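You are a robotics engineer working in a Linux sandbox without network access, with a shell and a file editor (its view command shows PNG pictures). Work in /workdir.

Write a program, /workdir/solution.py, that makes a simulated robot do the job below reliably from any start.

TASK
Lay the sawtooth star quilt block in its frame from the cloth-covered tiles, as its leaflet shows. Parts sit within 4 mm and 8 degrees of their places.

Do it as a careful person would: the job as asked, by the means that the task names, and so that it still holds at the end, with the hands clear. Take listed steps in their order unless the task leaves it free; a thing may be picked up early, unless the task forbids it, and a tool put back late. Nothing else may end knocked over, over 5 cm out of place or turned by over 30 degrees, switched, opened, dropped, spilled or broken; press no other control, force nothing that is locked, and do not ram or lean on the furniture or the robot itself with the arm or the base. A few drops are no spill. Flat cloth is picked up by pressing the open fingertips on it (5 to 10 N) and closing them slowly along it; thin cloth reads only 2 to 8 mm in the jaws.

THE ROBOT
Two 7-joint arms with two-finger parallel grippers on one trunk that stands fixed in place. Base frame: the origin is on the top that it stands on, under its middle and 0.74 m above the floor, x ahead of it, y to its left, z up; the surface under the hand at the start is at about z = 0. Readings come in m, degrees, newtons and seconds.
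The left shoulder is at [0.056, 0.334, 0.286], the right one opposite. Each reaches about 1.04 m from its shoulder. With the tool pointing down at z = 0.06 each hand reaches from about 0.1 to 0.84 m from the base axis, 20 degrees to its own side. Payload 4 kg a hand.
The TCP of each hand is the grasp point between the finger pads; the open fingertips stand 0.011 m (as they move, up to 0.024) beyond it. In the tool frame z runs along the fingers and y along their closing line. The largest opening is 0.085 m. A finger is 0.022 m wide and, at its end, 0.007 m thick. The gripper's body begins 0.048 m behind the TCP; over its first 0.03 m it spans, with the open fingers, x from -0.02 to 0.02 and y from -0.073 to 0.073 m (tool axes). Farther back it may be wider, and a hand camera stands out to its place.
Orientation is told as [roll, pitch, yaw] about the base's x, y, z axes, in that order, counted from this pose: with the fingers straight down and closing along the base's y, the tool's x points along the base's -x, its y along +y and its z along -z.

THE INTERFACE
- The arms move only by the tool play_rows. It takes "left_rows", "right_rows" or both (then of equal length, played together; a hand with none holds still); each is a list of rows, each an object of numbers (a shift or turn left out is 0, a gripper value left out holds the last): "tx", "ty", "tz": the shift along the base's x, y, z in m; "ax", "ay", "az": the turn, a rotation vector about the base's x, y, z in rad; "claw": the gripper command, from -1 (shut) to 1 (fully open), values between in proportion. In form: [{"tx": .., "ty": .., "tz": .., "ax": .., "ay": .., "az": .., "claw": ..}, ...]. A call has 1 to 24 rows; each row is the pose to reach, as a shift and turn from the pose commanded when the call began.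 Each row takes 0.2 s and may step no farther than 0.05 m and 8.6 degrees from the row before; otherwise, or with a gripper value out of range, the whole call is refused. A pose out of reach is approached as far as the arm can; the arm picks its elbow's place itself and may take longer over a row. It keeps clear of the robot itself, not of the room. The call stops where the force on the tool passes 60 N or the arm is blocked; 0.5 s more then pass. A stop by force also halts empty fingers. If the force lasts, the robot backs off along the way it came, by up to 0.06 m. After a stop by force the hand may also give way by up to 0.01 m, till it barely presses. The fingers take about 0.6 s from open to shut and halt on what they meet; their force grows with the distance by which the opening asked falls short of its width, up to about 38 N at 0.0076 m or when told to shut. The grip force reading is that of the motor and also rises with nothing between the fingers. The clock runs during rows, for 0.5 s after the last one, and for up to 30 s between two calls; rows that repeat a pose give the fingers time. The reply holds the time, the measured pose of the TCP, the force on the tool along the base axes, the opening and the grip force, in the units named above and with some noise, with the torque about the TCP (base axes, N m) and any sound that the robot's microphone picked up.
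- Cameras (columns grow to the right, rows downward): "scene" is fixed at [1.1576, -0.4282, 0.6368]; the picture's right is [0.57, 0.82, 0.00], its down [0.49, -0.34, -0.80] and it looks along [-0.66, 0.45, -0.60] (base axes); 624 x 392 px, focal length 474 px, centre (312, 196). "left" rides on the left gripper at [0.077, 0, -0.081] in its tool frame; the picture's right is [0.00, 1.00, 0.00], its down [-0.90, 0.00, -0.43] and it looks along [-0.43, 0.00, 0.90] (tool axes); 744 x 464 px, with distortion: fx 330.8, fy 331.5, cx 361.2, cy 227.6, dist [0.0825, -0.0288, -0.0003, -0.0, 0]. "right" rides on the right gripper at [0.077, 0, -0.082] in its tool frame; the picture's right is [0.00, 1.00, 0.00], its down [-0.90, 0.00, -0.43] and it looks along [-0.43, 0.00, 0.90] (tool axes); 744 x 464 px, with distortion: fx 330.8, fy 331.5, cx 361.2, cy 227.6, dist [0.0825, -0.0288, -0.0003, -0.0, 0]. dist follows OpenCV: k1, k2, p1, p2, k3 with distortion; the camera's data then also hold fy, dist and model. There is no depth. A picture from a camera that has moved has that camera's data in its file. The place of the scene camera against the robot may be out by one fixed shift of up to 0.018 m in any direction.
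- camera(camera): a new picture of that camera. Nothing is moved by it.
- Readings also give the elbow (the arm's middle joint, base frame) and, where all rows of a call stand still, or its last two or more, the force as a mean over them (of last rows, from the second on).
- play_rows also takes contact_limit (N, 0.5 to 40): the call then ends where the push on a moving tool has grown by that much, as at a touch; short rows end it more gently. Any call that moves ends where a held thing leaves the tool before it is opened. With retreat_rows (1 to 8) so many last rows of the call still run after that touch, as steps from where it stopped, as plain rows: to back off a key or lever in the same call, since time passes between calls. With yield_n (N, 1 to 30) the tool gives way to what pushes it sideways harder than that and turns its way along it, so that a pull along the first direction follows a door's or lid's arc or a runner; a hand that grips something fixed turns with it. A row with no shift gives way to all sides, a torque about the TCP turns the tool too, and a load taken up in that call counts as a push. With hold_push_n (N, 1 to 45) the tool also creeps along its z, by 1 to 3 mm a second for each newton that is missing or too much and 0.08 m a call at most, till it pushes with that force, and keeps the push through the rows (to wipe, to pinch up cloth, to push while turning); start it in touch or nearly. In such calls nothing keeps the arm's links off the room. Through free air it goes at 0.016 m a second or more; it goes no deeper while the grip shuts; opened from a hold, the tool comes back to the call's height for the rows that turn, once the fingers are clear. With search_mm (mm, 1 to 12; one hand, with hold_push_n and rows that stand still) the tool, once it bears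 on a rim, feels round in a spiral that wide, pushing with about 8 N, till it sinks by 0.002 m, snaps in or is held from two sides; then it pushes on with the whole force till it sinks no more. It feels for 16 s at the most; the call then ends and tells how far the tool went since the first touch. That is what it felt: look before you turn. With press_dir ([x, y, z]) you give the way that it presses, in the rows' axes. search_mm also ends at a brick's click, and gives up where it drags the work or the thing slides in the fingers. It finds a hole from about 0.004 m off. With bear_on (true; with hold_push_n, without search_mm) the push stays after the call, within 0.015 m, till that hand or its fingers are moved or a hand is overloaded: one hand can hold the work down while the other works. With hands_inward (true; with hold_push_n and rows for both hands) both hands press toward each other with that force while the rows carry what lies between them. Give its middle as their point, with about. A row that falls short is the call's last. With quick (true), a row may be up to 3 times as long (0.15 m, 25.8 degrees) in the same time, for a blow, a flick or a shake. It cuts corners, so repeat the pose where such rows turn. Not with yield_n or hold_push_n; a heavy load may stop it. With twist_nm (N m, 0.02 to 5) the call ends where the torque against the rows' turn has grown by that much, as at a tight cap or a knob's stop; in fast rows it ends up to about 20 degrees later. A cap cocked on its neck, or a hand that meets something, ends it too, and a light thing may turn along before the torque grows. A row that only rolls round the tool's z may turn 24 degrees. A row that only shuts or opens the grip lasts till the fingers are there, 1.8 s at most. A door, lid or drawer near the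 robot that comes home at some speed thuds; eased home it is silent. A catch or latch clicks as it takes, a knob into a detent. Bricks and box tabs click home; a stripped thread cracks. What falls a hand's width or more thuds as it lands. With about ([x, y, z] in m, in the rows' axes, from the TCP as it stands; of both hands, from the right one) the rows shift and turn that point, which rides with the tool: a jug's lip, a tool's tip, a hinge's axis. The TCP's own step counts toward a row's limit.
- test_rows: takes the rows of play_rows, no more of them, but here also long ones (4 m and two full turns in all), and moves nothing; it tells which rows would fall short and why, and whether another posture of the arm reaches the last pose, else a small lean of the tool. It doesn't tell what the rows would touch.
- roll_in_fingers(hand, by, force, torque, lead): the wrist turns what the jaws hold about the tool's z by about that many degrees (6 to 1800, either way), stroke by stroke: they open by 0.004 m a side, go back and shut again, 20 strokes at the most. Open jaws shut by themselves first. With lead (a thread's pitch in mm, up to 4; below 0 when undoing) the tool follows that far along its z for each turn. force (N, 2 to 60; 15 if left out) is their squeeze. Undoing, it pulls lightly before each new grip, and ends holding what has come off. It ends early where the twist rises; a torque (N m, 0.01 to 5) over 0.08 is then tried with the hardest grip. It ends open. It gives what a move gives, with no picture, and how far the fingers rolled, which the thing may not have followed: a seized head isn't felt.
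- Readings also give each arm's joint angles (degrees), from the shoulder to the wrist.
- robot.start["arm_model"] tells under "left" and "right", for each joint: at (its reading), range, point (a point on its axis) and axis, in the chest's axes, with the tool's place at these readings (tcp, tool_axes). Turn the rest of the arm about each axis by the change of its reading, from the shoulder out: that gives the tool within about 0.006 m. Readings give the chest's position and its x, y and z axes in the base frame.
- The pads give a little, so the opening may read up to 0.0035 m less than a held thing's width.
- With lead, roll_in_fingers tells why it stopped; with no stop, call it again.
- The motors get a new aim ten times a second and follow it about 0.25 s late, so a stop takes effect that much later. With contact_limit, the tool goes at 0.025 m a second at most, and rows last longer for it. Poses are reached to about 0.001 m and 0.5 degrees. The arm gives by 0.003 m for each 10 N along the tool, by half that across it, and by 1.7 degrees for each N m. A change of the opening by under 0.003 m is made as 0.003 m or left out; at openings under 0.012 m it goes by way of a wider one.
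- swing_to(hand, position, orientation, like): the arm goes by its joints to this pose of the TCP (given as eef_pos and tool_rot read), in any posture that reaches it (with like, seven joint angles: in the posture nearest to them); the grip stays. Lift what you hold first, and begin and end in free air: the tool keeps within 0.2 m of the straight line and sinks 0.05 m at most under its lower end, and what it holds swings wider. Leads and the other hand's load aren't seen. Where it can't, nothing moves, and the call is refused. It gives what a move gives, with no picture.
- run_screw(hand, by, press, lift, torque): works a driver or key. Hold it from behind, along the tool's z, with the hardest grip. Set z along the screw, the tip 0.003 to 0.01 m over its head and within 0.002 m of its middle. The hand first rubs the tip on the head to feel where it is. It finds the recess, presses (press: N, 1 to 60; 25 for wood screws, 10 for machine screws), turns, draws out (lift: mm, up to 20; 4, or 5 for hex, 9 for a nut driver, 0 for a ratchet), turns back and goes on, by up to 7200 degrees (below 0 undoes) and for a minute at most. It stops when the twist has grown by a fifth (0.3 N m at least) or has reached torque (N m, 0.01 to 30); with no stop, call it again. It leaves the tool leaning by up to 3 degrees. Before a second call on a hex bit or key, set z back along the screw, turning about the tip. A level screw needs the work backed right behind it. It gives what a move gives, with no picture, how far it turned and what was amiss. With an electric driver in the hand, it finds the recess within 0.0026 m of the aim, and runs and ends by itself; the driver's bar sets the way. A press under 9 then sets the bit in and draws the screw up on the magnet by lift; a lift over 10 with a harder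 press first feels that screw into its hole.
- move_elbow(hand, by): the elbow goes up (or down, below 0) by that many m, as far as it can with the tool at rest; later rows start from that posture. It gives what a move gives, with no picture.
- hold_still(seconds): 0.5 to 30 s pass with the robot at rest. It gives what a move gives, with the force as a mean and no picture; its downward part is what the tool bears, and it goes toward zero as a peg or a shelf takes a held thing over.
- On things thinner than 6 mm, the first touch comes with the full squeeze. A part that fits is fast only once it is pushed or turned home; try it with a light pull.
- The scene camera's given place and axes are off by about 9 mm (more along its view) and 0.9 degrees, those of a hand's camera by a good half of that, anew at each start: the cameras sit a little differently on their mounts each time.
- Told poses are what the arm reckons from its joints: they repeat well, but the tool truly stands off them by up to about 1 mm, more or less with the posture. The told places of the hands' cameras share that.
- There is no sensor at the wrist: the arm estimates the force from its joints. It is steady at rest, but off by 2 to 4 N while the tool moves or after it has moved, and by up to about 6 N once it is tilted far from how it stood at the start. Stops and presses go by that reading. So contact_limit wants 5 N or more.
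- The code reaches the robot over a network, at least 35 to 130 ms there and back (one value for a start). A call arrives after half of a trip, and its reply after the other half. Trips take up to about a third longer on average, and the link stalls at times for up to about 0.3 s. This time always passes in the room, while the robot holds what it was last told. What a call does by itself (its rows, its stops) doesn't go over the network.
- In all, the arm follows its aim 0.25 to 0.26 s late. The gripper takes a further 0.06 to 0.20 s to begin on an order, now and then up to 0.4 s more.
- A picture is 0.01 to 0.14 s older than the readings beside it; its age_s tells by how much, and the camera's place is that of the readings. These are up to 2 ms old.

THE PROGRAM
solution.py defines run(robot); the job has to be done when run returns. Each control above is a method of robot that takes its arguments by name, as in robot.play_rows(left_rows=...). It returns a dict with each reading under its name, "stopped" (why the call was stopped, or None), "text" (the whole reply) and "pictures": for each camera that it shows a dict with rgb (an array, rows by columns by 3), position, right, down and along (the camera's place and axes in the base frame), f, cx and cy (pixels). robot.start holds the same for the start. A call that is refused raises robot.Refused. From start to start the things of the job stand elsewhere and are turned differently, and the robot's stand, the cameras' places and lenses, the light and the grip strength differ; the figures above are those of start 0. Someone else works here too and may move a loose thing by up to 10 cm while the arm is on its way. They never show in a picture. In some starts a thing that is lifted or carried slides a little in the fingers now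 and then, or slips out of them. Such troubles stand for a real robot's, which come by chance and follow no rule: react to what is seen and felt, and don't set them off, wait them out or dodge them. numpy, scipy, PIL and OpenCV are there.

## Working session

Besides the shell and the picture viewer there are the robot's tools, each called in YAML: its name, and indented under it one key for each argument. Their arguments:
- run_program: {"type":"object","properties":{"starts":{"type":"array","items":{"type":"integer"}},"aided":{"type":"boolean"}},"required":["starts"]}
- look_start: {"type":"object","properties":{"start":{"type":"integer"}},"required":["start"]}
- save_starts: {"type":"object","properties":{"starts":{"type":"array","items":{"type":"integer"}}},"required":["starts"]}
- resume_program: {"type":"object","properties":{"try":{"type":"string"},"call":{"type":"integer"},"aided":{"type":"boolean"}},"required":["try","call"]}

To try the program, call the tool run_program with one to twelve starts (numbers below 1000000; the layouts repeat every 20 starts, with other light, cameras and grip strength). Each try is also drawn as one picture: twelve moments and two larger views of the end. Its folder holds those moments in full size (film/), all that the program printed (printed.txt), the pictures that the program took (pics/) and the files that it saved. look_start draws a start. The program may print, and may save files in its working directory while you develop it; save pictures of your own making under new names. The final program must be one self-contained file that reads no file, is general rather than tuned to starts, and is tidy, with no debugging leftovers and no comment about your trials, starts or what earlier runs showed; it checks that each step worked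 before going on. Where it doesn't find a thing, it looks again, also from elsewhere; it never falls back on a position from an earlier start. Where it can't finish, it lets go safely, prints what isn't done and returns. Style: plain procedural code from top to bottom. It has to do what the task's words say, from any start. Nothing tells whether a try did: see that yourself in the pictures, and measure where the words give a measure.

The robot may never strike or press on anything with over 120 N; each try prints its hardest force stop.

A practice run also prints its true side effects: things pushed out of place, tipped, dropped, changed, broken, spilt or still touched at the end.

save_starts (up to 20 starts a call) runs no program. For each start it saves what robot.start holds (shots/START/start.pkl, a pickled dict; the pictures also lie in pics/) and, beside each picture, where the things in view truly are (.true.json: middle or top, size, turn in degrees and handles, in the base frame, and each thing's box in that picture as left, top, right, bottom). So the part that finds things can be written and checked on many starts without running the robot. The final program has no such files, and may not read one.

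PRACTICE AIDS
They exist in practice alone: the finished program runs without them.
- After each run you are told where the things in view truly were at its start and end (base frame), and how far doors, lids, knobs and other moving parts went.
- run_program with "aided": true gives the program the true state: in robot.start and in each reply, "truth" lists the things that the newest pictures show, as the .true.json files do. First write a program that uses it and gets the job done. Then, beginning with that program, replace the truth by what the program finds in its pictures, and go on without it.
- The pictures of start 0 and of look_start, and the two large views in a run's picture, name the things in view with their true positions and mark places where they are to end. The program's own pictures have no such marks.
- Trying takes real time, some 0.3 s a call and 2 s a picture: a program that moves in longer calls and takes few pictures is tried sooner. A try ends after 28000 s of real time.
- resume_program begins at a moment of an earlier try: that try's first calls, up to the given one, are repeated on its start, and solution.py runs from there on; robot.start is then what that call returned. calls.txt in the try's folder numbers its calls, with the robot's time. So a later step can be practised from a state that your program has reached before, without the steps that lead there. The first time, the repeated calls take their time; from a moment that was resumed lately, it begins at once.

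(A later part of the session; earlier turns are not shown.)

```bash
cd /workdir && cat src/p2_vision.py
```

```text
# ---------------------------------------------------------------- pictures

FELT, LIGHT, GREEN, BROWN, RED, BLUE, YELLOW, WOOD, PALE, DARK, UNSEEN = range(11)
CLOTH = {"blue": [BLUE], "cream": [PALE, WOOD], "red": [RED], "yellow": [YELLOW]}

# How much each colour speaks for a surface.
LIKENESS = {
    #                    felt light green brown red  blue yellow wood pale dark unseen
    "blue":   np.float32([-.6, -.2, -1., -1., -1., 1.0, -1., -.6, 0.5, 0.1, 0]),
    "cream":  np.float32([-.8, 0.2, -1., 0.3, -.5, -.7, -1., 0.7, 1.0, 0.0, 0]),
    "red":    np.float32([-1., -1., -1., -.3, 1.0, -1., -1., -.7, -.8, 0.1, 0]),
    "yellow": np.float32([-1., -.7, -1., -.3, -1., -1., 1.0, 0.3, 0.2, 0.1, 0]),
    "knob":   np.float32([-1., -.4, -1., 0.1, -.7, -1., 0.0, 1.3, 0.4, 0.0, 0]),
    "frame":  np.float32([-1., -1., -1., 1.0, 0.0, 0.0, 0.0, 0.0, 0.0, 0.3, 0]),
    "board":  np.float32([1.0, 1.0, -1., 0.0, 0.0, 0.0, 0.0, 0.0, 0.0, 0.0, 0]),
    "paper":  np.float32([0.6, 0.8, -1., 1.0, 0.6, 0.6, 0.6, 1.0, 1.0, 0.3, 0]),
    "table":  np.float32([0.0, 0.0, 1.0, -.5, 0.0, 0.0, 0.0, -.5, -1., 0.0, 0]),
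}

# What is learnt about the camera in this run: the felt's colour and the error of its mount.
camera = SimpleNamespace(felt=None, shift=np.zeros(3), twist=np.eye(3))

# What is known of the room. The tiles are those lying about or laid, without the one in the hand.
room = SimpleNamespace(table=None, board=None, leaflet=None, frame=None, tiles=[],
                       post=make_body("post", np.zeros(3), np.eye(3)))


def chroma(rgb):
    """Log red/green, log blue/green and log green of each pixel."""
    r, g, b = np.log(cv2.GaussianBlur(rgb.astype(np.float32), (0, 0), 0.9) + 4).transpose(2, 0, 1)
    return np.array([r - g, b - g, g])


def felt_colour(rgb):
    """The commonest near-grey colour of a picture of the board."""
    pixels = chroma(rgb).reshape(3, -1).T
    pixels = pixels[pixels[:, 2] > np.percentile(pixels[:, 2], 35)]
    grey = np.array([0.0, -0.05, 0.0])
    for radius in (0.2, 0.12, 0.07, 0.04, 0.03):
        near = pixels[np.abs(pixels[:, :2] - grey[:2]).max(axis=1) < radius]
        grey = np.median(near, axis=0)
    return np.r_[grey[:2], np.percentile(near[:, 2], 70)]


def colour_labels(rgb):
    """Names each pixel's colour, judged against the felt's."""
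    raw_a, raw_b, level = chroma(rgb)
    a, b = raw_a - camera.felt[0], raw_b - camera.felt[1]
    grey = level[(np.abs(a) < 0.025) & (np.abs(b) < 0.03) & (np.abs(level - camera.felt[2]) < 0.4)]
    felt = np.clip(np.percentile(grey, 70) if grey.size > 8000 else camera.felt[2], camera.felt[2] - 0.12, camera.felt[2] + 0.12)
    white = max(np.log(240), np.percentile(level, 99.95))
    pale = level - felt > min(0.3, 0.68 * (white - felt))
    # What is burnt out has lost the light's colour cast.
    burnt = np.clip((level - white + 0.14) / 0.07, 0, 1) * pale
    a, b, level = a + camera.felt[0] * burnt, b + camera.felt[1] * burnt, level - felt
    rules = [(RED, (a > 0.27) & (b > 0.02 - 0.3 * a)),
             (DARK, level < -1.5),
             (YELLOW, (b < -0.28 - 0.7 * a) & (a > -0.08)),
             (GREEN, (a < -0.07) & (b < -0.04)),
             (BLUE, (b > 0.06) & (a < -0.02) & (raw_b > np.where(level > 0.05, 0.02, -0.1))),
             (BROWN, (a > 0.05) & (a + b > 0.01) & (a + level < 0.25)),
             (WOOD, (a > 0.03) & (a - b > 0.27)),
             (PALE, pale | ((a > 0.025) & (a - b > 0.08))),
             (LIGHT, level > 0.07)]
    return np.select([rule for _, rule in rules], [name for name, _ in rules], FELT).astype(np.uint8)


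def develop(raw, tool_p, tool_R, width):
    """Turns a hand camera's picture into an undistorted one with a colour label for each pixel."""
    K = np.array([[raw["f"], 0, raw["cx"]], [0, raw["fy"], raw["cy"]], [0, 0, 1]])
    rows, columns = raw["rgb"].shape[:2]
    u, v = cv2.initUndistortRectifyMap(K, np.array(raw["dist"]), None, K, (columns, rows), cv2.CV_32FC1)
    rgb = cv2.remap(raw["rgb"], u, v, cv2.INTER_CUBIC, borderMode=cv2.BORDER_REPLICATE)
    if camera.felt is None:
        camera.felt = felt_colour(rgb)
    colours = colour_labels(rgb)
    colours[(u < 2) | (v < 2) | (u > columns - 3) | (v > rows - 3)] = UNSEEN
    picture = SimpleNamespace(rgb=rgb, colours=colours, K=K, told_p=np.array(raw["position"]),
                              told_R=np.c_[raw["right"], raw["down"], raw["along"]],
                              tool=make_body("tool", tool_p, tool_R), width=width)
    aim(picture)
    return picture


def aim(picture):
    """Sets the picture's corrected camera pose and blanks out the fingers."""
    picture.p = picture.told_p + picture.told_R @ camera.shift
    picture.R = picture.told_R @ camera.twist
    picture.labels = picture.colours.copy()
    inner, tip = picture.width / 2, finger_reach(picture.width)
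    pad = [(12 * MM, inner - 0.7 * MM, inner + 8 * MM, tip + 1 * MM),
           (12 * MM, inner - 0.7 * MM, inner + 16 * MM, tip - 38 * MM)]
    links = [(15 * MM, inner - 1 * MM, inner + 24 * MM, tip - 36 * MM), (22 * MM, 0, 75 * MM, -48 * MM)]
    for side in (-1, 1):
        for part in (pad, links):
            corners = [(x, side * y, z) for half, *ys, z in part for x in (-half, half) for y in ys]
            paint(picture.labels, project(picture, placed(picture.tool, np.array(corners))), UNSEEN)


def paint(image, corners, value):
    hull = cv2.convexHull(np.round(np.clip(corners, -2e4, 2e4) * 8).astype(np.int32))
    cv2.fillConvexPoly(image, hull, value, shift=3)


def project(picture, points):
    local = (points - picture.p) @ picture.R
    return local[..., :2] / np.maximum(local[..., 2:], 0.01) * picture.K.diagonal()[:2] + picture.K[:2, 2]


def rays(picture, pixels):
    flat = (pixels - picture.K[:2, 2]) / picture.K.diagonal()[:2]
    return np.concatenate([flat, np.ones_like(flat[..., :1])], axis=-1) @ picture.R.T


def labels_at(labels, pixels):
    u, v = np.moveaxis(np.round(pixels).astype(int), -1, 0)
    inside = (u >= 0) & (v >= 0) & (u < labels.shape[1]) & (v < labels.shape[0])
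    return np.where(inside, labels[v * inside, u * inside], UNSEEN)


def labels_without(picture, bodies):
    """The picture's labels with the given bodies blanked out; of the frame, only its walls."""
    mask = np.zeros_like(picture.labels)
    for body in bodies:
        for solid in SOLIDS[body.kind][:4]:
            corners = placed(body, solid)
            if body.kind == "leaflet" or ((corners - picture.p) @ picture.R[:, 2]).min() > 0.01:
                paint(mask, project(picture, corners), 1)
    return np.where(cv2.dilate(mask, np.ones((3, 3))) > 0, UNSEEN, picture.labels)


def hidden(points, eye, body, grow):
    """Which points the body hides from the eye; grow is a margin for each of its solids."""
    start, end = (points - body.p) @ body.R, (eye - body.p) @ body.R
    result = np.zeros(len(points), bool)
    for planes, margin in zip(PLANES[body.kind], np.resize(grow, len(PLANES[body.kind]))):
        slope = (end - start) @ planes[:, :3].T + 1e-12
        t = (margin - start @ planes[:, :3].T - planes[:, 3]) / slope
        result |= np.where(slope < 0, t, 0).max(axis=1) < np.where(slope > 0, t, 1).min(axis=1)
    return result


def in_sight(points, picture, others):
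    """Which points lie in the picture, clear of the fingers and of the other bodies."""
    seen = labels_at(picture.labels, project(picture, points)) != UNSEEN
    middle = points.mean(axis=0)
    for other in others:
        if other.kind not in OUTLINE:
            seen &= ~hidden(points, picture.p, other, -1.5 * MM)
        elif np.linalg.norm(np.cross(other.p - middle, unit(picture.p - middle))) < 0.2:
            seen &= ~hidden(points, picture.p, other, [-0.8 * MM, 1.5 * MM])
    return seen


# ---------------------------------------------------------------- fitting a body to its edges

def knob_outline(eye):
    """Points and directions along the outline of a knob, for an eye in the tile's axes."""
    bearing = turn(UP, np.degrees(np.arctan2(eye[1], eye[0])))
    steep = np.hypot(eye[0], eye[1]) < eye[2] - KNOB_TOP
    around = np.c_[circle(1, 16), np.zeros(16)]
    around = around if steep else around[around[:, 0] * (eye[2] - KNOB_TOP) < -1e-6]
    inset = 0 if steep or eye[2] < 0 else CHAMFER
    points = list(around * (KNOB_RADIUS - inset) + UP * (KNOB_TOP - CHAMFER + inset))
    directions = list(np.cross(UP, around))
    if np.hypot(eye[0], eye[1]) > 0.25 * abs(eye[2]):
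        for z in np.linspace(PLATE + 2 * MM, KNOB_TOP - 4 * MM, 6):
            points += [[0, -KNOB_RADIUS, z], [0, KNOB_RADIUS, z]]
            directions += [UP, UP]
    return np.reshape(points, (-1, 3)) @ bearing.T, np.reshape(directions, (-1, 3)) @ bearing.T


def visible_edges(body, picture, others):
    """The body's edge points in view: their places, their directions, and which are the knob's."""
    points, directions = EDGES[body.kind]
    eye = (picture.p - body.p) @ body.R
    seen = ~hidden(placed(body, points), picture.p, body, [-0.05 * MM, 1.2 * MM] if body.kind in OUTLINE else -0.05 * MM)
    gripped = picture.width < 15 * MM and np.linalg.norm(body.p - picture.tool.p) < 0.05 and body.kind in OUTLINE
    if body.kind != "leaflet" and not gripped:
        # The foot of a wall that is seen nearly edge-on can't be told from its top.
        top = FRAME_RIM if body.kind == "frame" else PLATE if eye[2] > 0 else 0
        wall = np.abs(np.sum(np.cross(directions, UP) * unit(eye - points), axis=1) * (points[:, 2] - top))
        seen &= (points[:, 2] == top) | (wall * picture.K[0, 0] / np.linalg.norm(eye) > 3.5)
    on_knob = np.zeros(len(points), bool)
    if body.kind in OUTLINE:
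        knob, along = knob_outline(eye)
        points, directions = np.r_[points, knob], np.r_[directions, along]
        seen = np.r_[seen, ~hidden(placed(body, knob), picture.p, body, [1 * MM, -1])]
        on_knob = np.r_[on_knob, np.ones(len(knob), bool)]
    if gripped:
        # In the hand's shadow only the outline shows, not the edges that have the tile itself behind them.
        behind = placed(body, points + 0.1 * (points - eye))
        seen &= ~hidden(behind, picture.p, body, -0.2 * MM) | (on_knob & (points[:, :2] @ eye[:2] < 0))
    seen &= in_sight(placed(body, points), picture, others)
    return points[seen], directions[seen], on_knob[seen]


def measure_edges(body, picture, others, reach):
    """Looks for each edge point up to reach pixels from where it is expected.

    Returns the points that were found, for each the plane through the camera in which it must lie
    (its normal, in the camera's axes, scaled to pixels), and how many points were looked for.
    """
    points, directions, on_knob = visible_edges(body, picture, others)
    if len(points) == 0:
        return points, points, 0
    world = placed(body, points)
    pixels = project(picture, world)
    along = unit(project(picture, world + 0.1 * MM * directions @ body.R.T) - pixels)
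    across = along[:, ::-1] * [1, -1]
    inner = np.where(on_knob[:, None], UP * (KNOB_TOP - 4 * MM), UP * PLATE / 2)
    across *= np.where(np.sum((pixels - project(picture, placed(body, inner))) * across, 1) < 0, -1, 1)[:, None]

    steps = np.arange(-reach - 1.5, reach + 1.6, 0.5)
    line = pixels[:, None] + steps[:, None] * across[:, None]
    profile = sum(cv2.remap(picture.rgb, np.float32(line + side * along[:, None]), None, cv2.INTER_CUBIC)
                  .astype(float) for side in (-1.5, -0.5, 0.5, 1.5)) / 4
    change = profile[:, :-3] - profile[:, 3:]
    contrast = np.linalg.norm(change, axis=2)
    if body.kind == "red" and tilt(body.R) < 40:
        # A bright neighbour would outshine the dark cloth, whose edge is where the redness falls.
        contrast = np.where(on_knob[:, None], contrast, 1.4 * np.maximum(change @ [1, -1, 0], 0))
    steps, line = steps[:-3] + 0.75, line[:, :-3] + 0.75 * across[:, None]

    weight = np.exp(-0.5 * (steps / reach) ** 2) * np.ones_like(contrast)
    if body.kind in OUTLINE:
        within = labels_at(picture.labels, line - 2 * across[:, None])
        likeness = np.where(on_knob[:, None], LIKENESS["knob"][within], LIKENESS[body.kind][within])
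        weight *= np.clip(0.8 + 0.6 * likeness, 0.2, 1)
    peaks = np.zeros_like(contrast, bool)
    peaks[:, 1:-1] = (contrast[:, 1:-1] >= contrast[:, :-2]) & (contrast[:, 1:-1] > contrast[:, 2:])
    strength = contrast * weight * peaks
    row, best = np.arange(len(points)), np.clip(strength.argmax(axis=1), 1, len(steps) - 2)
    before, peak, after = (contrast[row, best + i] for i in (-1, 0, 1))
    offset = steps[best] + 0.25 * (before - after) / np.minimum(before - 2 * peak + after, -1e-6)
    found = strength[row, best] > np.clip(profile.max(axis=2).mean(axis=1) / 14, 4, 7)

    marks = pixels + offset[:, None] * across
    normals = unit(np.cross(rays(picture, marks), rays(picture, marks + along)))
    scale = picture.K[0, 0] / ((world - picture.p) @ picture.R[:, 2])
    return points[found], (normals * scale[:, None] @ picture.R)[found], len(points)


def fit(body, pictures, others, slack, reaches=(5, 3, 2), mount_slack=None, axes=np.eye(3)):
    """Moves the body until its edges match the pictures; returns the share of edge points that do.

    slack tells how far the body may be from its present pose, along the axes and about them.
    With mount_slack, the camera's place on the hand is corrected as well.
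    """
    p0, R0 = body.p.copy(), body.R.copy()
    basis = block_diag(axes, axes, np.eye(6))
    stiffness = basis / np.r_[slack, [1e-7] * 6 if mount_slack is None else mount_slack] ** 2 @ basis.T
    share = 0.0
    for reach in reaches:
        slopes, errors, sought = [], [], 0
        for picture in pictures:
            points, normals, count = measure_edges(body, picture, others, reach)
            arms = points @ body.R.T
            local, pull = (arms + body.p - picture.p) @ picture.R, normals @ picture.R.T
            slopes.append(np.c_[pull, np.radians(np.cross(arms, pull)), -normals, -np.radians(np.cross(local, normals))])
            errors.append(np.sum(local * normals, axis=1))
            sought += count
        if sought < 8:
            return 0.0
        J, error = np.vstack(slopes), np.concatenate(errors)
        drift, step = np.r_[body.p - p0, rotvec(body.R @ R0.T), np.zeros(6)], np.zeros(12)
        for spread in np.geomspace(reach, reach / 4, 8):
            weight = 1 / (1 + ((error + J @ step) / spread) ** 2) ** 2
            step = -np.linalg.solve(J.T * weight @ J + stiffness, J.T * weight @ error + stiffness @ drift)
        body.p, body.R = body.p + step[:3], turn(step[3:6], 1) @ body.R
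        if mount_slack is not None:
            camera.shift, camera.twist = camera.shift + camera.twist @ step[6:9], camera.twist @ turn(step[9:], 1)
            for picture in pictures:
                aim(picture)
        share = np.sum(np.abs(error + J @ step) < np.maximum(0.9, 0.4 * MM * np.linalg.norm(J[:, :3], axis=1))) / sought
    return share
< truncated lines 279-309 >
        body.p[:2] -= R[:2, 2] * PLATE
        template = np.zeros((2 * half + 1, 2 * half + 1, 2), np.float32)
        parts = [(CORNERS[kind], (1, 0))] if kind == "frame" else list(zip(SOLIDS[kind], [(1, 0), (0, 1)]))
        for corners, value in parts if (picture.p - body.p) @ R[:, 2] > PLATE else parts[::-1]:
            sight = placed(body, corners) - picture.p
            shadow = picture.p[:2] + sight[:, :2] * (level - picture.p[2]) / sight[:, 2:]
            paint(template, (shadow - centre[:2]) / cell + half, value)
        _, score, _, (i, j) = cv2.minMaxLoc(cv2.matchTemplate(scores, template, cv2.TM_CCORR))
        body.p[:2] += grid[j + half, i + half, :2] - centre[:2]
        results.append((score, body))
    return sorted(results, key=lambda result: -result[0])


def find_frame(picture, centre, span):
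    """The frame as one picture shows it, or None."""
    for width, step in ((span, 6), (0.02, 2)):
        rotations = [turn(UP, a) for a in range(-45, 45, step)]
        frame = match_outline("frame", picture, picture.labels, centre, width, rotations, BOARD_TOP)[0][1]
        centre = frame.p
    rim = placed(frame, rim_points(SQUARE * (FRAME_OUTER + FRAME_INNER) / 2, FRAME_RIM, 5 * MM)[0])
    seen = labels_at(picture.labels, project(picture, rim))
    return frame if np.sum(seen == BROWN) > max(30, 0.55 * np.sum(seen != UNSEEN)) else None


def calibrate(frame, pictures):
    """Corrects the camera's place on the hand from pictures of the frame from several sides."""
    corners = prism(SQUARE * FRAME_OUTER, 0, FRAME_RIM)[4:]
    slopes, errors = [], []
    for picture in pictures:
        seen = find_frame(picture, frame.p, 0.05)
        if seen is None:
            continue
        fit(seen, [picture], [], slack_of(8, 12, 1, 3), (16, 12, 8, 5, 3))
        seen.R = nearest_twin("frame", seen.R, frame.R)
        for arm, found in zip(corners @ frame.R.T, placed(seen, corners)):
            local = (arm + frame.p - picture.p) @ picture.R
            for normal in np.cross(unit(found - picture.p), [EX, EY]):
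                own = normal @ picture.R
                slopes.append(np.r_[normal[:2], np.radians(np.cross(arm, normal)[2]), -own, -np.radians(np.cross(local, own))])
                errors.append(local @ own)
    if len(errors) < 24:
        return False
    damping = 0.5 * MM / np.array([1, 1, 90, 0.01, 0.01, 0.01, 1, 1, 1])
    step = np.linalg.lstsq(np.r_[slopes, np.diag(damping)], -np.r_[errors, np.zeros(9)], rcond=None)[0]
    frame.p[:2] += step[:2]
    frame.R = turn(UP, step[2]) @ frame.R
    camera.shift, camera.twist = camera.shift + camera.twist @ step[3:6], camera.twist @ turn(step[6:], 1)
    for picture in pictures:
        aim(picture)
    return fit(frame, pictures, [], slack_of(5, 0.01, 0.01, 2), (6, 4, 3, 2, 2), slack_of(5, 5, 1, 1)) > 0.55


def nearest_twin(kind, R, reference):
    """Among the rotations in which the body looks the same as in R, the one nearest to reference."""
    return min((R @ turn(UP, a) for a in range(0, 360, PERIOD[kind])), key=lambda T: angle(T.T @ reference))


def best_level_pose(kind, marks, pictures, guesses):
    """The upright pose in which most marks (points, surface) show their surface's colours."""
    def scores(poses):
        total = np.zeros(len(poses))
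        turns = Rotation.from_euler("z", poses[:, 2], degrees=True).as_matrix()
        for points, surface in marks:
            world = points @ turns.transpose(0, 2, 1) + (poses * [1, 1, 0])[:, None]
            for picture in pictures:
                total += LIKENESS[surface][labels_at(picture.labels, project(picture, world))].sum(axis=1)
        return total

    poses = np.stack(np.meshgrid(*guesses), axis=-1).reshape(-1, 3)
    around = np.stack(np.meshgrid(*[np.arange(-2, 3)] * 3), axis=-1).reshape(-1, 3)
    for scale in (1, 1, 0.5, 0.5, 0.25, 0.25, 0.12, 0.06):
        poses = poses[scores(poses).argmax()] + around * scale * [0.01, 0.01, 2]
    value = scores(poses)
    x, y, yaw = poses[value >= value.max() - 1].mean(axis=0)
    return make_body(kind, [x, y, 0], turn(UP, yaw))


def find_table(pictures):
    """The outline of the green table top."""
    grid = ground_grid([0.5, 0], [0.75, 0.7], 0.01, 0)
    seen = np.array([labels_at(picture.labels, project(picture, grid)) for picture in pictures])
    green = np.uint8(np.sum(seen == GREEN, axis=0) > 0.6 * np.sum(seen != UNSEEN, axis=0))
    green = cv2.morphologyEx(green, cv2.MORPH_OPEN, np.ones((5, 5)))
    return cv2.convexHull(np.float32(grid[green > 0][:, :2]))


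def find_board(pictures, frame):
    margins = np.array([2, 6, 12, 25]) * MM
    inside = np.vstack([rim_points(SQUARE * (BOARD_HALF - m), BOARD_TOP, 0.04)[0] for m in margins])
    outside = np.vstack([rim_points(SQUARE * (BOARD_HALF + m), BOARD_TOP, 0.04)[0] for m in margins])
    offsets = np.arange(-0.12, 0.121, 0.03)
    return best_level_pose("board", [(inside, "board"), (outside, "table")], pictures,
                           [frame.p[0] + offsets, frame.p[1] + offsets, np.arange(-15, 16, 5)])


def find_leaflet(pictures, board):
    """The leaflet stands along the board's left side and faces it."""
    across, card, table = np.linspace(-0.9, 0.9, 12) * CARD_HALF, [], []
    for margin in np.array([2, 6, 12, 22]) * MM:
        card += [(x, margin, 0) for x in across]
        table += [(x, 3 * MM - margin, 0) for x in across]
        card += [(side * (CARD_HALF - margin), y, 0) for side in (-1, 1) for y in (0.01, 0.03, 0.05, 0.07)]
        table += [placed(CARD, np.array([side * (CARD_HALF + margin), y, 0]))
                  for side in (-1, 1) for y in (0.01, 0.03, 0.05, 0.07)]
    marks = [(placed(CARD, np.array(card)), "paper"), (np.array(table), "table")]
    leaflet = best_level_pose("leaflet", marks, pictures, [
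        board.p[0] + np.arange(-0.3, 0.31, 0.03), board.p[1] + np.arange(0.14, 0.3, 0.012), np.arange(-20, 21, 4)])
    fit(leaflet, pictures, [], slack_of(4, 0.01, 0.01, 1), (6, 4, 2))
    return leaflet


def surface_points(kind):
    """Points on the faces of a tile's plate and on its knob."""
    outline = OUTLINE[kind]
    faces = [rim_points(outline * scale, z, 4 * MM)[0] for z in (0, PLATE) for scale in (0.9, 0.7)]
    knob = [prism(circle(KNOB_RADIUS, 10), 14 * MM, 20 * MM), prism(circle(3 * MM, 6), KNOB_TOP, KNOB_TOP)]
    return np.vstack(faces + [rim_points(outline, PLATE / 2, 4 * MM)[0]]), np.vstack(knob)


SURFACE = {kind: surface_points(kind) for kind in OUTLINE}


def agreement(tile, picture, others):
    """How well the picture's colours match the tile (-1 to 1), and the share of it that is in view."""
    total, seen_count, facing_count = 0.0, 0, 0
    for points, surface in zip(SURFACE[tile.kind], (tile.kind, "knob")):
        world = placed(tile, points)
        facing = ~hidden(world, picture.p, tile, -0.3 * MM)
        seen = facing & in_sight(world, picture, others)
        total += LIKENESS[surface][labels_at(picture.labels, project(picture, world[seen]))].sum()
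        seen_count, facing_count = seen_count + seen.sum(), facing_count + facing.sum()
    return total / max(seen_count, 1), seen_count / facing_count


def views_of(tile, pictures, others, most=4):
    """The nearest pictures that have most of the tile in view."""
    near = sorted((p for p in pictures if np.linalg.norm(p.p - tile.p) < 0.55),
                  key=lambda p: np.linalg.norm(p.p - tile.p))
    return [p for p in near if agreement(tile, p, others)[1] > 0.55][:most]


def tile_rotations(kind, leans):
    """Rotations that cover all ways for a tile to lie with its knob at these angles to the vertical."""
    period = PERIOD[kind]
    for lean in leans:
        if lean in (0, 180):
            yield from (turn(UP, a) @ turn(EX, lean) for a in range(0, period, 10))
        else:
            for heading in range(0, 360, 45 if lean < 30 else 24):
                for spin in range(0, period, 15 if lean < 30 else 22):
                    yield turn(UP, heading) @ turn(EX, lean) @ turn(UP, spin)


def depths(points, body):
    """How far each point lies outside the body; below 0, inside."""
    own = (points - body.p) @ body.R
    return np.min([(own @ planes[:, :3].T + planes[:, 3]).max(axis=1) for planes in PLANES[body.kind]], axis=0)


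def cuts_into(tile, other):
    rim = placed(tile, rim_points(OUTLINE[tile.kind], PLATE / 2, 4 * MM)[0])
    return gap(tile.p, other.p) < 0.15 and np.sum(depths(rim, other) < -2.8 * MM) > 2


def ground_height(p):
    """The height of what lies under a point: the frame's floor, the board or the table."""
    if np.all(np.abs((p - room.frame.p) @ room.frame.R)[:2] < FRAME_INNER):
        return BOARD_TOP + FRAME_FLOOR
    return BOARD_TOP if np.all(np.abs((p - room.board.p) @ room.board.R)[:2] < BOARD_HALF) else 0.0


def laid_flat(tile, way=UP):
    """The tile flat on the ground, to which it comes along this way."""
    return make_body(tile.kind, tile.p + way * (ground_height(tile.p) - tile.p[2]) / way[2], levelled(tile.R))


def rate(tile, pictures, others, slack):
    """Fits the tile to the pictures and notes how well it matches them, from 0 to 1."""
    share = fit(tile, pictures, others, slack, (3, 2))
    sight = unit(np.mean([picture.p for picture in pictures], axis=0) - tile.p)
    if tilt(tile.R) < 9:
        flat = laid_flat(tile, sight)
        flat_share = fit(flat, pictures, others, FLAT_SLACK, (3, 2))
        nearly_flat = tilt(tile.R) < 4 and abs(flat.p[2] - tile.p[2]) < 5 * MM
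        if flat_share > share - (0.25 if nearly_flat else 0.06):
            tile.p, tile.R, share = flat.p, flat.R, flat_share
    # A tile that all but touches the ground rests on it.
    height = min(corner[2] - ground_height(corner) for corner in corners_of(tile))
    if abs(height) < 3.5 * MM:
        tile.p = tile.p - sight * height / sight[2]
    colours, in_view = np.transpose([agreement(tile, picture, others) for picture in pictures])
    resting = -4 * MM < corners_of(tile)[:, 2].min() < 0.036 and on_table(tile.p)
    tile.quality = share * np.clip(colours.mean() / 0.68, 0, 1) * min(1, in_view.max() / 0.6) * resting
    tile.quality *= 0.6 if any(cuts_into(tile, other) for other in others) else 1
    tile.views = pictures


def refit(tile, picture, others):
    """Corrects a tile's place from one close picture, which tells little of its height and its tilt."""
    slack = FLAT_SLACK if tilt(tile.R) < 1 else slack_of(2, 0.25, 1.5, 4)
    farther = shifted(tile, 0)
    fit(farther, [picture], others, slack, (8, 5))
    for guess in (tile, farther):
        rate(guess, [picture], others, slack)
    if farther.quality > tile.quality:
        vars(tile).update(vars(farther))


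def identify(kind, spot, pictures, others, leans):
    """The tile that fits best at a spot of its colour."""
    picture, radius = spot.picture, np.linalg.norm(OUTLINE[kind], axis=1).max()
    matches = match_outline(kind, picture, labels_without(picture, others), spot.p, 0.7 * radius,
                            tile_rotations(kind, leans), spot.p[2] - PLATE)
    reach = round(2 + 2.5 * MM * picture.K[0, 0] / np.linalg.norm(picture.p - spot.p))
    tried, tiles = [], []
    for _, tile in matches[:150]:
        if any(angle(nearest_twin(kind, tile.R, R).T @ R) < 25 for R in tried):
            continue
        tried.append(tile.R)
        fit(tile, [picture], others, slack_of(4, 3, 8, 10), (reach, reach, 3))
        views = views_of(tile, pictures, others) or [picture]
        fit(tile, views, others, slack_of(4, 4, 10, 10), (7, 5, 4))
        rate(tile, views, others, slack_of(3, 3, 8, 8))
        tile.quality *= 0.75 if tilt(tile.R) > 100 and len(views) == 1 else 1
        tiles.append(tile)
        if len(tiles) == (3 if max(leans) < 30 else 10) or (tile.quality > 0.86 and len(views) > 1):
            break
    return max(tiles, key=lambda tile: tile.quality)


def on_table(point):
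    """Whether the point lies within the table top that the pictures have shown."""
    return cv2.pointPolygonTest(room.table, (point[0], point[1]), True) > 0.012


def colour_spots(kind, picture, bodies):
    """Places on the table where the picture has a tile's worth of the kind's colour."""
    labels = labels_without(picture, bodies)
    mask = np.uint8(np.isin(labels, CLOTH[kind]))
    mask = cv2.morphologyEx(mask, cv2.MORPH_OPEN, np.ones((2, 2)))
    mask = cv2.morphologyEx(mask, cv2.MORPH_CLOSE, np.ones((7, 7)))
    thickness = cv2.distanceTransform(mask, cv2.DIST_L2, 3)
    _, parts, stats, centres = cv2.connectedComponentsWithStats(np.uint8(thickness > 2.2))
    for i in np.flatnonzero(stats[1:, cv2.CC_STAT_AREA] > 20) + 1:
        ray = rays(picture, centres[i])
        for top in (BOARD_TOP + FRAME_RIM, BOARD_TOP / 2 + PLATE):
            depth = (top - picture.p[2]) / min(ray[2], -1e-6)
            point, pixel = picture.p + ray * depth, depth / picture.K[0, 0]
            if np.abs((point - room.frame.p) @ room.frame.R)[:2].max() < FRAME_OUTER:
                break
        if depth > 0.5 or not on_table(point):
            continue
        part = cv2.dilate(np.uint8(parts == i), np.ones((5, 5)))
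        size = part.sum() * pixel ** 2 / cv2.contourArea(np.float32(OUTLINE[kind]))
        cut_off = np.mean(picture.labels[cv2.dilate(part, np.ones((11, 11))) > part] == UNSEEN)
        if 0.25 < size < 5 and thickness[parts == i].max() * pixel > 3.5 * MM:
            cost = np.linalg.norm(ray) * depth + cut_off + 0.1 * max(0, 0.8 - size)
            yield SimpleNamespace(picture=picture, p=point, cost=cost)


def find_tiles(kind, wanted, pictures, bodies):
    """Up to so many tiles of a kind that the pictures show besides the known bodies, best first."""
    sure, doubtful = [], []
    for leans in ((0,), (20,), (45, 70, 90, 108), (128, 155, 180)):
        spots = [spot for picture in pictures for spot in colour_spots(kind, picture, bodies + sure)]
        tried = []
        for spot in sorted(spots, key=lambda spot: spot.cost):
            if len(sure) == wanted or len(tried) == 2 * wanted + 8:
                break
            if sum(gap(spot.p, p) < 0.03 for p in tried) >= 2 or any(covers(tile, spot) for tile in sure):
                continue
            tile = identify(kind, spot, pictures, bodies + sure, leans)
            if tile.quality > (0.7 if len(tile.views) > 1 else 0.8) and not any(same_place(tile, other) for other in sure):
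                sure.append(tile)
            else:
                tried.append(spot.p)
                doubtful.append(tile)
    for tile in sorted(doubtful, key=lambda tile: -tile.quality * min(len(tile.views), 1.5)):
        if len(sure) < wanted and tile.quality > 0.4 and not any(same_place(tile, other) for other in sure):
            sure.append(tile)
    return sure


def covers(tile, spot):
    return hidden(spot.p[None] - 0.05 * unit(spot.picture.p - spot.p), spot.picture.p, tile, 2 * MM)[0]


def same_place(a, b):
    return np.linalg.norm(placed(a, PLATE * UP) - placed(b, PLATE * UP)) < 0.018
```

```bash
cd /workdir && sed -n 276,312p src/p2_vision.py; cat src/p3_motion.py
```

```text
                aim(picture)
        share = np.sum(np.abs(error + J @ step) < np.maximum(0.9, 0.4 * MM * np.linalg.norm(J[:, :3], axis=1))) / sought
    return share


def slack_of(shift, lift, lean, yaw):
    return np.array([shift * MM, shift * MM, lift * MM, lean, lean, yaw])


FLAT_SLACK = slack_of(2, 0.01, 0.01, 4)


# ---------------------------------------------------------------- finding bodies

def ground_grid(centre, half, cell, z):
    xs, ys = (centre[i] + np.arange(-round(half[i] / cell), round(half[i] / cell) + 1) * cell for i in (0, 1))
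    return np.stack([*np.meshgrid(xs, ys), np.full((len(ys), len(xs)), z)], axis=-1)


def match_outline(kind, picture, labels, centre, span, rotations, foot):
    """Slides the body's silhouette over the labels, within span of centre, for each rotation.

    Returns (score, body) for each rotation, the best first. The body's lowest corner is at foot.
    """
    size = np.linalg.norm(CORNERS[kind], axis=1).max()
    cell, level = size / (40 if kind == "frame" else 22), foot + PLATE
    obliquity = gap(picture.p, centre) / (picture.p[2] - level)
    half = int((size + 1.2 * KNOB_TOP * min(obliquity, 1.5)) / cell) + 2
    grid = ground_grid(centre, [span + half * cell] * 2, cell, level)
    seen = labels_at(labels, project(picture, grid))
    scores = np.dstack([LIKENESS[kind][seen], LIKENESS["knob"][seen]])
    results = []
    for R in rotations:
        body = make_body(kind, [centre[0], centre[1], foot - (CORNERS[kind] @ R[2]).min()], R)
        body.p[:2] -= R[:2, 2] * PLATE
        template = np.zeros((2 * half + 1, 2 * half + 1, 2), np.float32)
        parts = [(CORNERS[kind], (1, 0))] if kind == "frame" else list(zip(SOLIDS[kind], [(1, 0), (0, 1)]))


# ---------------------------------------------------------------- the arm

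SHOULDER, UPPER_ARM, FOREARM, WRIST = np.array([0.06, -0.33, 0.2857]), 0.4208, 0.3143, 0.3095
DOWN = np.diag([1.0, -1.0, -1.0])
OPEN = 0.085
CAMERA_PLACE = np.array([0.077, 0, -0.081])

# The right arm: its last readings, its TCP as measured and as commanded, and the held tile in the tool's axes.
arm = SimpleNamespace(robot=None, reading=None, tool=None, command=None, width=OPEN, held=None)


class Setback(Exception):
    """A step did not work; the program takes a new look and goes on from what it then sees."""


def pointing(yaw, lean=0, bearing=None):
    """A tool rotation: the camera's side faces yaw, and the fingers lean toward bearing."""
    axis = turn(UP, yaw if bearing is None else bearing) @ -EY
    return turn(axis, lean) @ turn(UP, yaw) @ DOWN


def tool_pose(p, R):
    return make_body("tool", p, R)


def lean_and_yaw(R):
    """Splits a tool rotation into the rotation vector of its lean and its yaw."""
    upright = levelled(R @ DOWN)
    return rotvec(R @ DOWN @ upright.T), np.degrees(np.arctan2(upright[1, 0], upright[0, 0]))


def joint_angles(pose):
    """The right arm's joint angles for a tool pose, with the elbow straight up."""
    d = pose.p - WRIST * pose.R[:, 2] - SHOULDER
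    elbow = np.arccos(np.clip((d @ d - UPPER_ARM ** 2 - FOREARM ** 2) / (2 * UPPER_ARM * FOREARM), -1, 1))
    swing = np.arctan2(d[1], d[0])
    pitch = np.arctan2(np.hypot(d[0], d[1]), d[2]) - np.arctan2(FOREARM * np.sin(elbow), UPPER_ARM + FOREARM * np.cos(elbow))
    M = Rotation.from_euler("ZY", [swing, pitch + elbow]).as_matrix().T @ pose.R * [-1, -1, 1]
    return np.degrees([swing, pitch, 0, elbow, -np.arctan2(M[1, 2], M[0, 2]),
                       np.arccos(np.clip(M[2, 2], -1, 1)), -np.arctan2(M[2, 1], -M[2, 0])])


def joint_room(pose):
    """How many degrees the joints are from their ends, or from a stretched elbow or wrist."""
    q = joint_angles(pose)
    return min(q[3] - 10, 144 - q[3], 128 - abs(q[4]), q[5] - 8, 115 - q[5], 160 - abs(q[6]))


def note(reply):
    R = Rotation.from_euler("xyz", reply["right_tool_rot"], degrees=True).as_matrix() * [-1, 1, -1]
    arm.reading, arm.tool, arm.width = reply, tool_pose(reply["right_eef_pos"], R), reply["right_width"]


def held_tile():
    return [] if arm.held is None else [compose(arm.tool, arm.held)]


def bodies_besides(*bodies):
    everything = [room.frame, room.leaflet] + room.tiles
    return [b for b in everything if b is not None and not any(b is other for other in bodies)]


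def ask(control, **arguments):
    """Calls one of the robot's controls and returns its reply."""
    try:
        return getattr(arm.robot, control)(**arguments)
    except arm.robot.Refused as refusal:
        raise Setback(f"{control} was refused: {refusal}") from None


def look():
    return develop(ask("camera", camera="right")["pictures"]["right"], arm.tool.p, arm.tool.R, arm.width)


# ---------------------------------------------------------------- keeping clear

def hand_boxes(width, held=None):
    """Boxes that hold the hand, as lower and upper corners in the tool's axes."""
    half, tip = width / 2 / MM, finger_reach(width) / MM
    boxes = MM * np.array([[[back, -side, low], [front, side, high]] for back, front, side, low, high in (
        (-11, 11, half + 7, tip - 38, tip),                     # pads
        (-7.5, 7.5, half + 13, tip - 38, tip - 5.5),            # their brackets
        (-9, 9, half + 21, tip - 45, tip - 24),
        (-21, 21, min(half + 36, 76), -48, tip - 38),           # links
        (-22, 22, min(half + 60, 77), -80, -44),
        (-54, 50, 48, -380, -76),                               # body and wrist
        (40, 100, 25, -110, -60),                               # camera
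        (40, 98, 50, -180, -108))])
    if held is not None:
        boxes = np.r_[boxes, [[corners_of(held).min(axis=0), corners_of(held).max(axis=0)]]]
    return boxes


def obstacles(near, without=None):
    """What the hand must keep clear of around some points: a cloud of points and the large bodies."""
    bodies = bodies_besides(without) + [b for b in (room.board, room.post) if b is not None]
    cloud = np.vstack([placed(body, CLOUD[body.kind]) for body in bodies])
    distance = np.linalg.norm(cloud[:, None, :2] - np.reshape(near, (-1, 3))[:, :2], axis=2).min(axis=1)
    return SimpleNamespace(cloud=cloud[distance < 0.16 + 2 * cloud[:, 2]],
                           large=[body for body in bodies if body.kind not in OUTLINE])


def clearance(pose, width, around, held=None):
    """The least distance from the hand to the obstacles and the table; below 0 they collide."""
    boxes = hand_boxes(width, held)
    local = (around.cloud - pose.p) @ pose.R
    local = local[np.abs(local[:, :2]).max(axis=1) < 0.13]
    beyond = np.maximum(boxes[:, :1] - local, local - boxes[:, 1:])
    least = (np.linalg.norm(np.maximum(beyond, 0), axis=2) + np.minimum(beyond.max(axis=2), 0)).min(initial=0.03)
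    picks = np.array(np.meshgrid([0, 1], [0, 1], [0, 1])).reshape(3, 8).T
    points = boxes[:8, picks, [0, 1, 2]].reshape(-1, 3)
    points = placed(pose, points if held is None else np.r_[points, corners_of(held)])
    return min(least, points[:, 2].min(), *(depths(points, body).min() for body in around.large))


# ---------------------------------------------------------------- moving

def line(start, goal, step=0.04):
    """Poses from start to goal, with the yaw going the way round that the last joint allows."""
    (lean0, yaw0), (lean1, yaw1) = lean_and_yaw(start.R), lean_and_yaw(goal.R)
    q0, q1 = joint_angles(start), joint_angles(goal)
    wrist = arm.reading["right_joint angles"][6] if start is arm.command else q0[6]
    yaw1 += 360 * np.round((q1[6] + q1[0] - q0[0] - wrist - yaw1 + yaw0) / 360)
    turning = abs(yaw1 - yaw0) + np.linalg.norm(lean1 - lean0)
    count = int(max(np.linalg.norm(goal.p - start.p) / step, turning / 7.8)) + 1
    return [tool_pose(start.p + (goal.p - start.p) * f,
                      turn(lean0 + (lean1 - lean0) * f, 1) @ turn(UP, yaw0 + (yaw1 - yaw0) * f) @ DOWN)
            for f in np.arange(1, count + 1) / count]


def rows_for(poses, width=None):
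    """The rows that lead through the poses; their turns go on counting past half a circle."""
    rows, before = [], np.zeros(3)
    for pose in poses:
        short = rotvec(pose.R @ arm.command.R.T)
        before = min((short, short - 360 * unit(short)), key=lambda v: np.linalg.norm(v - before))
        values = np.r_[pose.p - arm.command.p, np.radians(before)].tolist()
        rows.append(dict(zip(("tx", "ty", "tz", "ax", "ay", "az"), values)))
    return rows if width is None else [dict(row, claw=2 * width / OPEN - 1) for row in rows]


def follow(poses, width=None, touch=None):
    """Takes the tool through the poses. With touch (N) it ends early where it meets something."""
    limit = {} if touch is None else {"contact_limit": touch}
    for first in range(0, len(poses), 21):
        part = poses[first:first + 21]
        note(ask("play_rows", right_rows=rows_for(part, width), **limit))
        arm.command = arm.tool if arm.reading["stopped"] else part[-1]
        if arm.held is not None and arm.width < 4 * MM:
            raise Setback("the tile slipped out of the fingers")
        if arm.reading["stopped"]:
            if touch is None:
                raise Setback(arm.reading["stopped"])
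            return
        if touch is None and np.linalg.norm(arm.tool.p - arm.command.p) > 8 * MM:
            raise Setback("the arm fell short")


def move(*goals, touch=None):
    """Goes straight from goal to goal."""
    poses, step = [arm.command], 0.03 if touch is None else 5 * MM
    for goal in goals:
        poses += line(poses[-1], goal, step)
    follow(poses[1:] + poses[-1:], touch=touch)


def set_fingers(width):
    note(ask("play_rows", right_rows=rows_for([arm.command] * 4, width)))


def in_reach(way, then):
    """Asks the robot whether it can go this way from where it is, and on through the poses then."""
    chosen = way[::-1][::len(way) // 21 + 1][::-1] + list(then)
    try:
        return "every row is in reach" in ask("test_rows", right_rows=rows_for(chosen))["text"]
    except Setback:
        return False


def easy_pose(pose):
    """An upright pose in the open, as near as may be to the given one."""
    p = np.clip(pose.p, [0.3, -0.2, 0.14], [0.62, 0.02, 0.25])
    swing = np.degrees(np.arctan2(*(p - SHOULDER)[1::-1]))
    return tool_pose(p, pointing(swing + np.clip(joint_angles(pose)[6], -140, 140)))


def routes(start, goal, width, held):
    """Collision-free ways between two poses, those with the fewest stops first."""
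    easy = [easy_pose(start), easy_pose(goal)]
    around = obstacles(np.r_[np.linspace(start.p, goal.p, 6), [pose.p for pose in easy]])
    needed = min(8 * MM, *(clearance(pose, width, around, held) - 1 * MM for pose in (start, goal)))
    room_needed = min(0, joint_room(start) - 3)
    legs = {}

    def leg(a, b):
        if (id(a), id(b)) not in legs:
            poses = line(a, b)
            clear = all(joint_room(pose) > room_needed and clearance(pose, width, around, held) > needed
                        for pose in poses)
            legs[id(a), id(b)] = poses if clear else []
        return legs[id(a), id(b)]

    # Either end may be left upward, ahead or to the right.
    exits = [[[]] + [[shifted(end, shift)] for shift in ([0, 0, 0.04], [0.15, 0, 0.02], [0, -0.1, 0.02])]
             for end in (start, goal)]
    ways = [[start, *out, *between, *into, goal]
            for between, out, into in product(([], easy[1:], easy[:1], easy), *exits)]
    for way in sorted(ways, key=len):
        if all(leg(a, b) for a, b in zip(way, way[1:])):
            yield [pose for a, b in zip(way, way[1:]) for pose in leg(a, b)]


def travel(goal, width=None, then=()):
    """Goes to the goal by a clear way, if from there the poses then are in reach too. Tells whether it did."""
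    if joint_room(goal) < 0:
        return False
    for poses in islice(routes(arm.command, goal, max(arm.width, width or 0), arm.held), 10):
        if in_reach(poses, then):
            follow(poses + [goal], width)
            # In free air the tool stands where it is commanded, which keeps the reckoning from drifting.
            trust = 1 if np.linalg.norm(arm.tool.p - goal.p) > 1.5 * MM else 0.15
            arm.command = tool_pose(goal.p + trust * (arm.tool.p - goal.p),
                                    turn(rotvec(arm.tool.R @ goal.R.T), trust) @ goal.R)
            return True
    return False


def park_left_arm():
    """Lifts the left hand over the leaflet and swings it out to the side."""
    rise = max(0.39 - arm.reading["left_eef_pos"][2], 0)
    note(ask("play_rows", left_rows=[{"tz": rise * i / 6} for i in range(1, 7)]))
    mirrored = joint_angles(tool_pose([0.2, -0.62, 0.39], pointing(-60)))
    note(ask("swing_to", hand="left", position=[0.2, 0.62, 0.39], orientation=[0, 0, -120], like=mirrored.tolist()))
    if arm.reading["left_eef_pos"][1] < 0.5:
        raise Setback("the left arm is still in the way")
```

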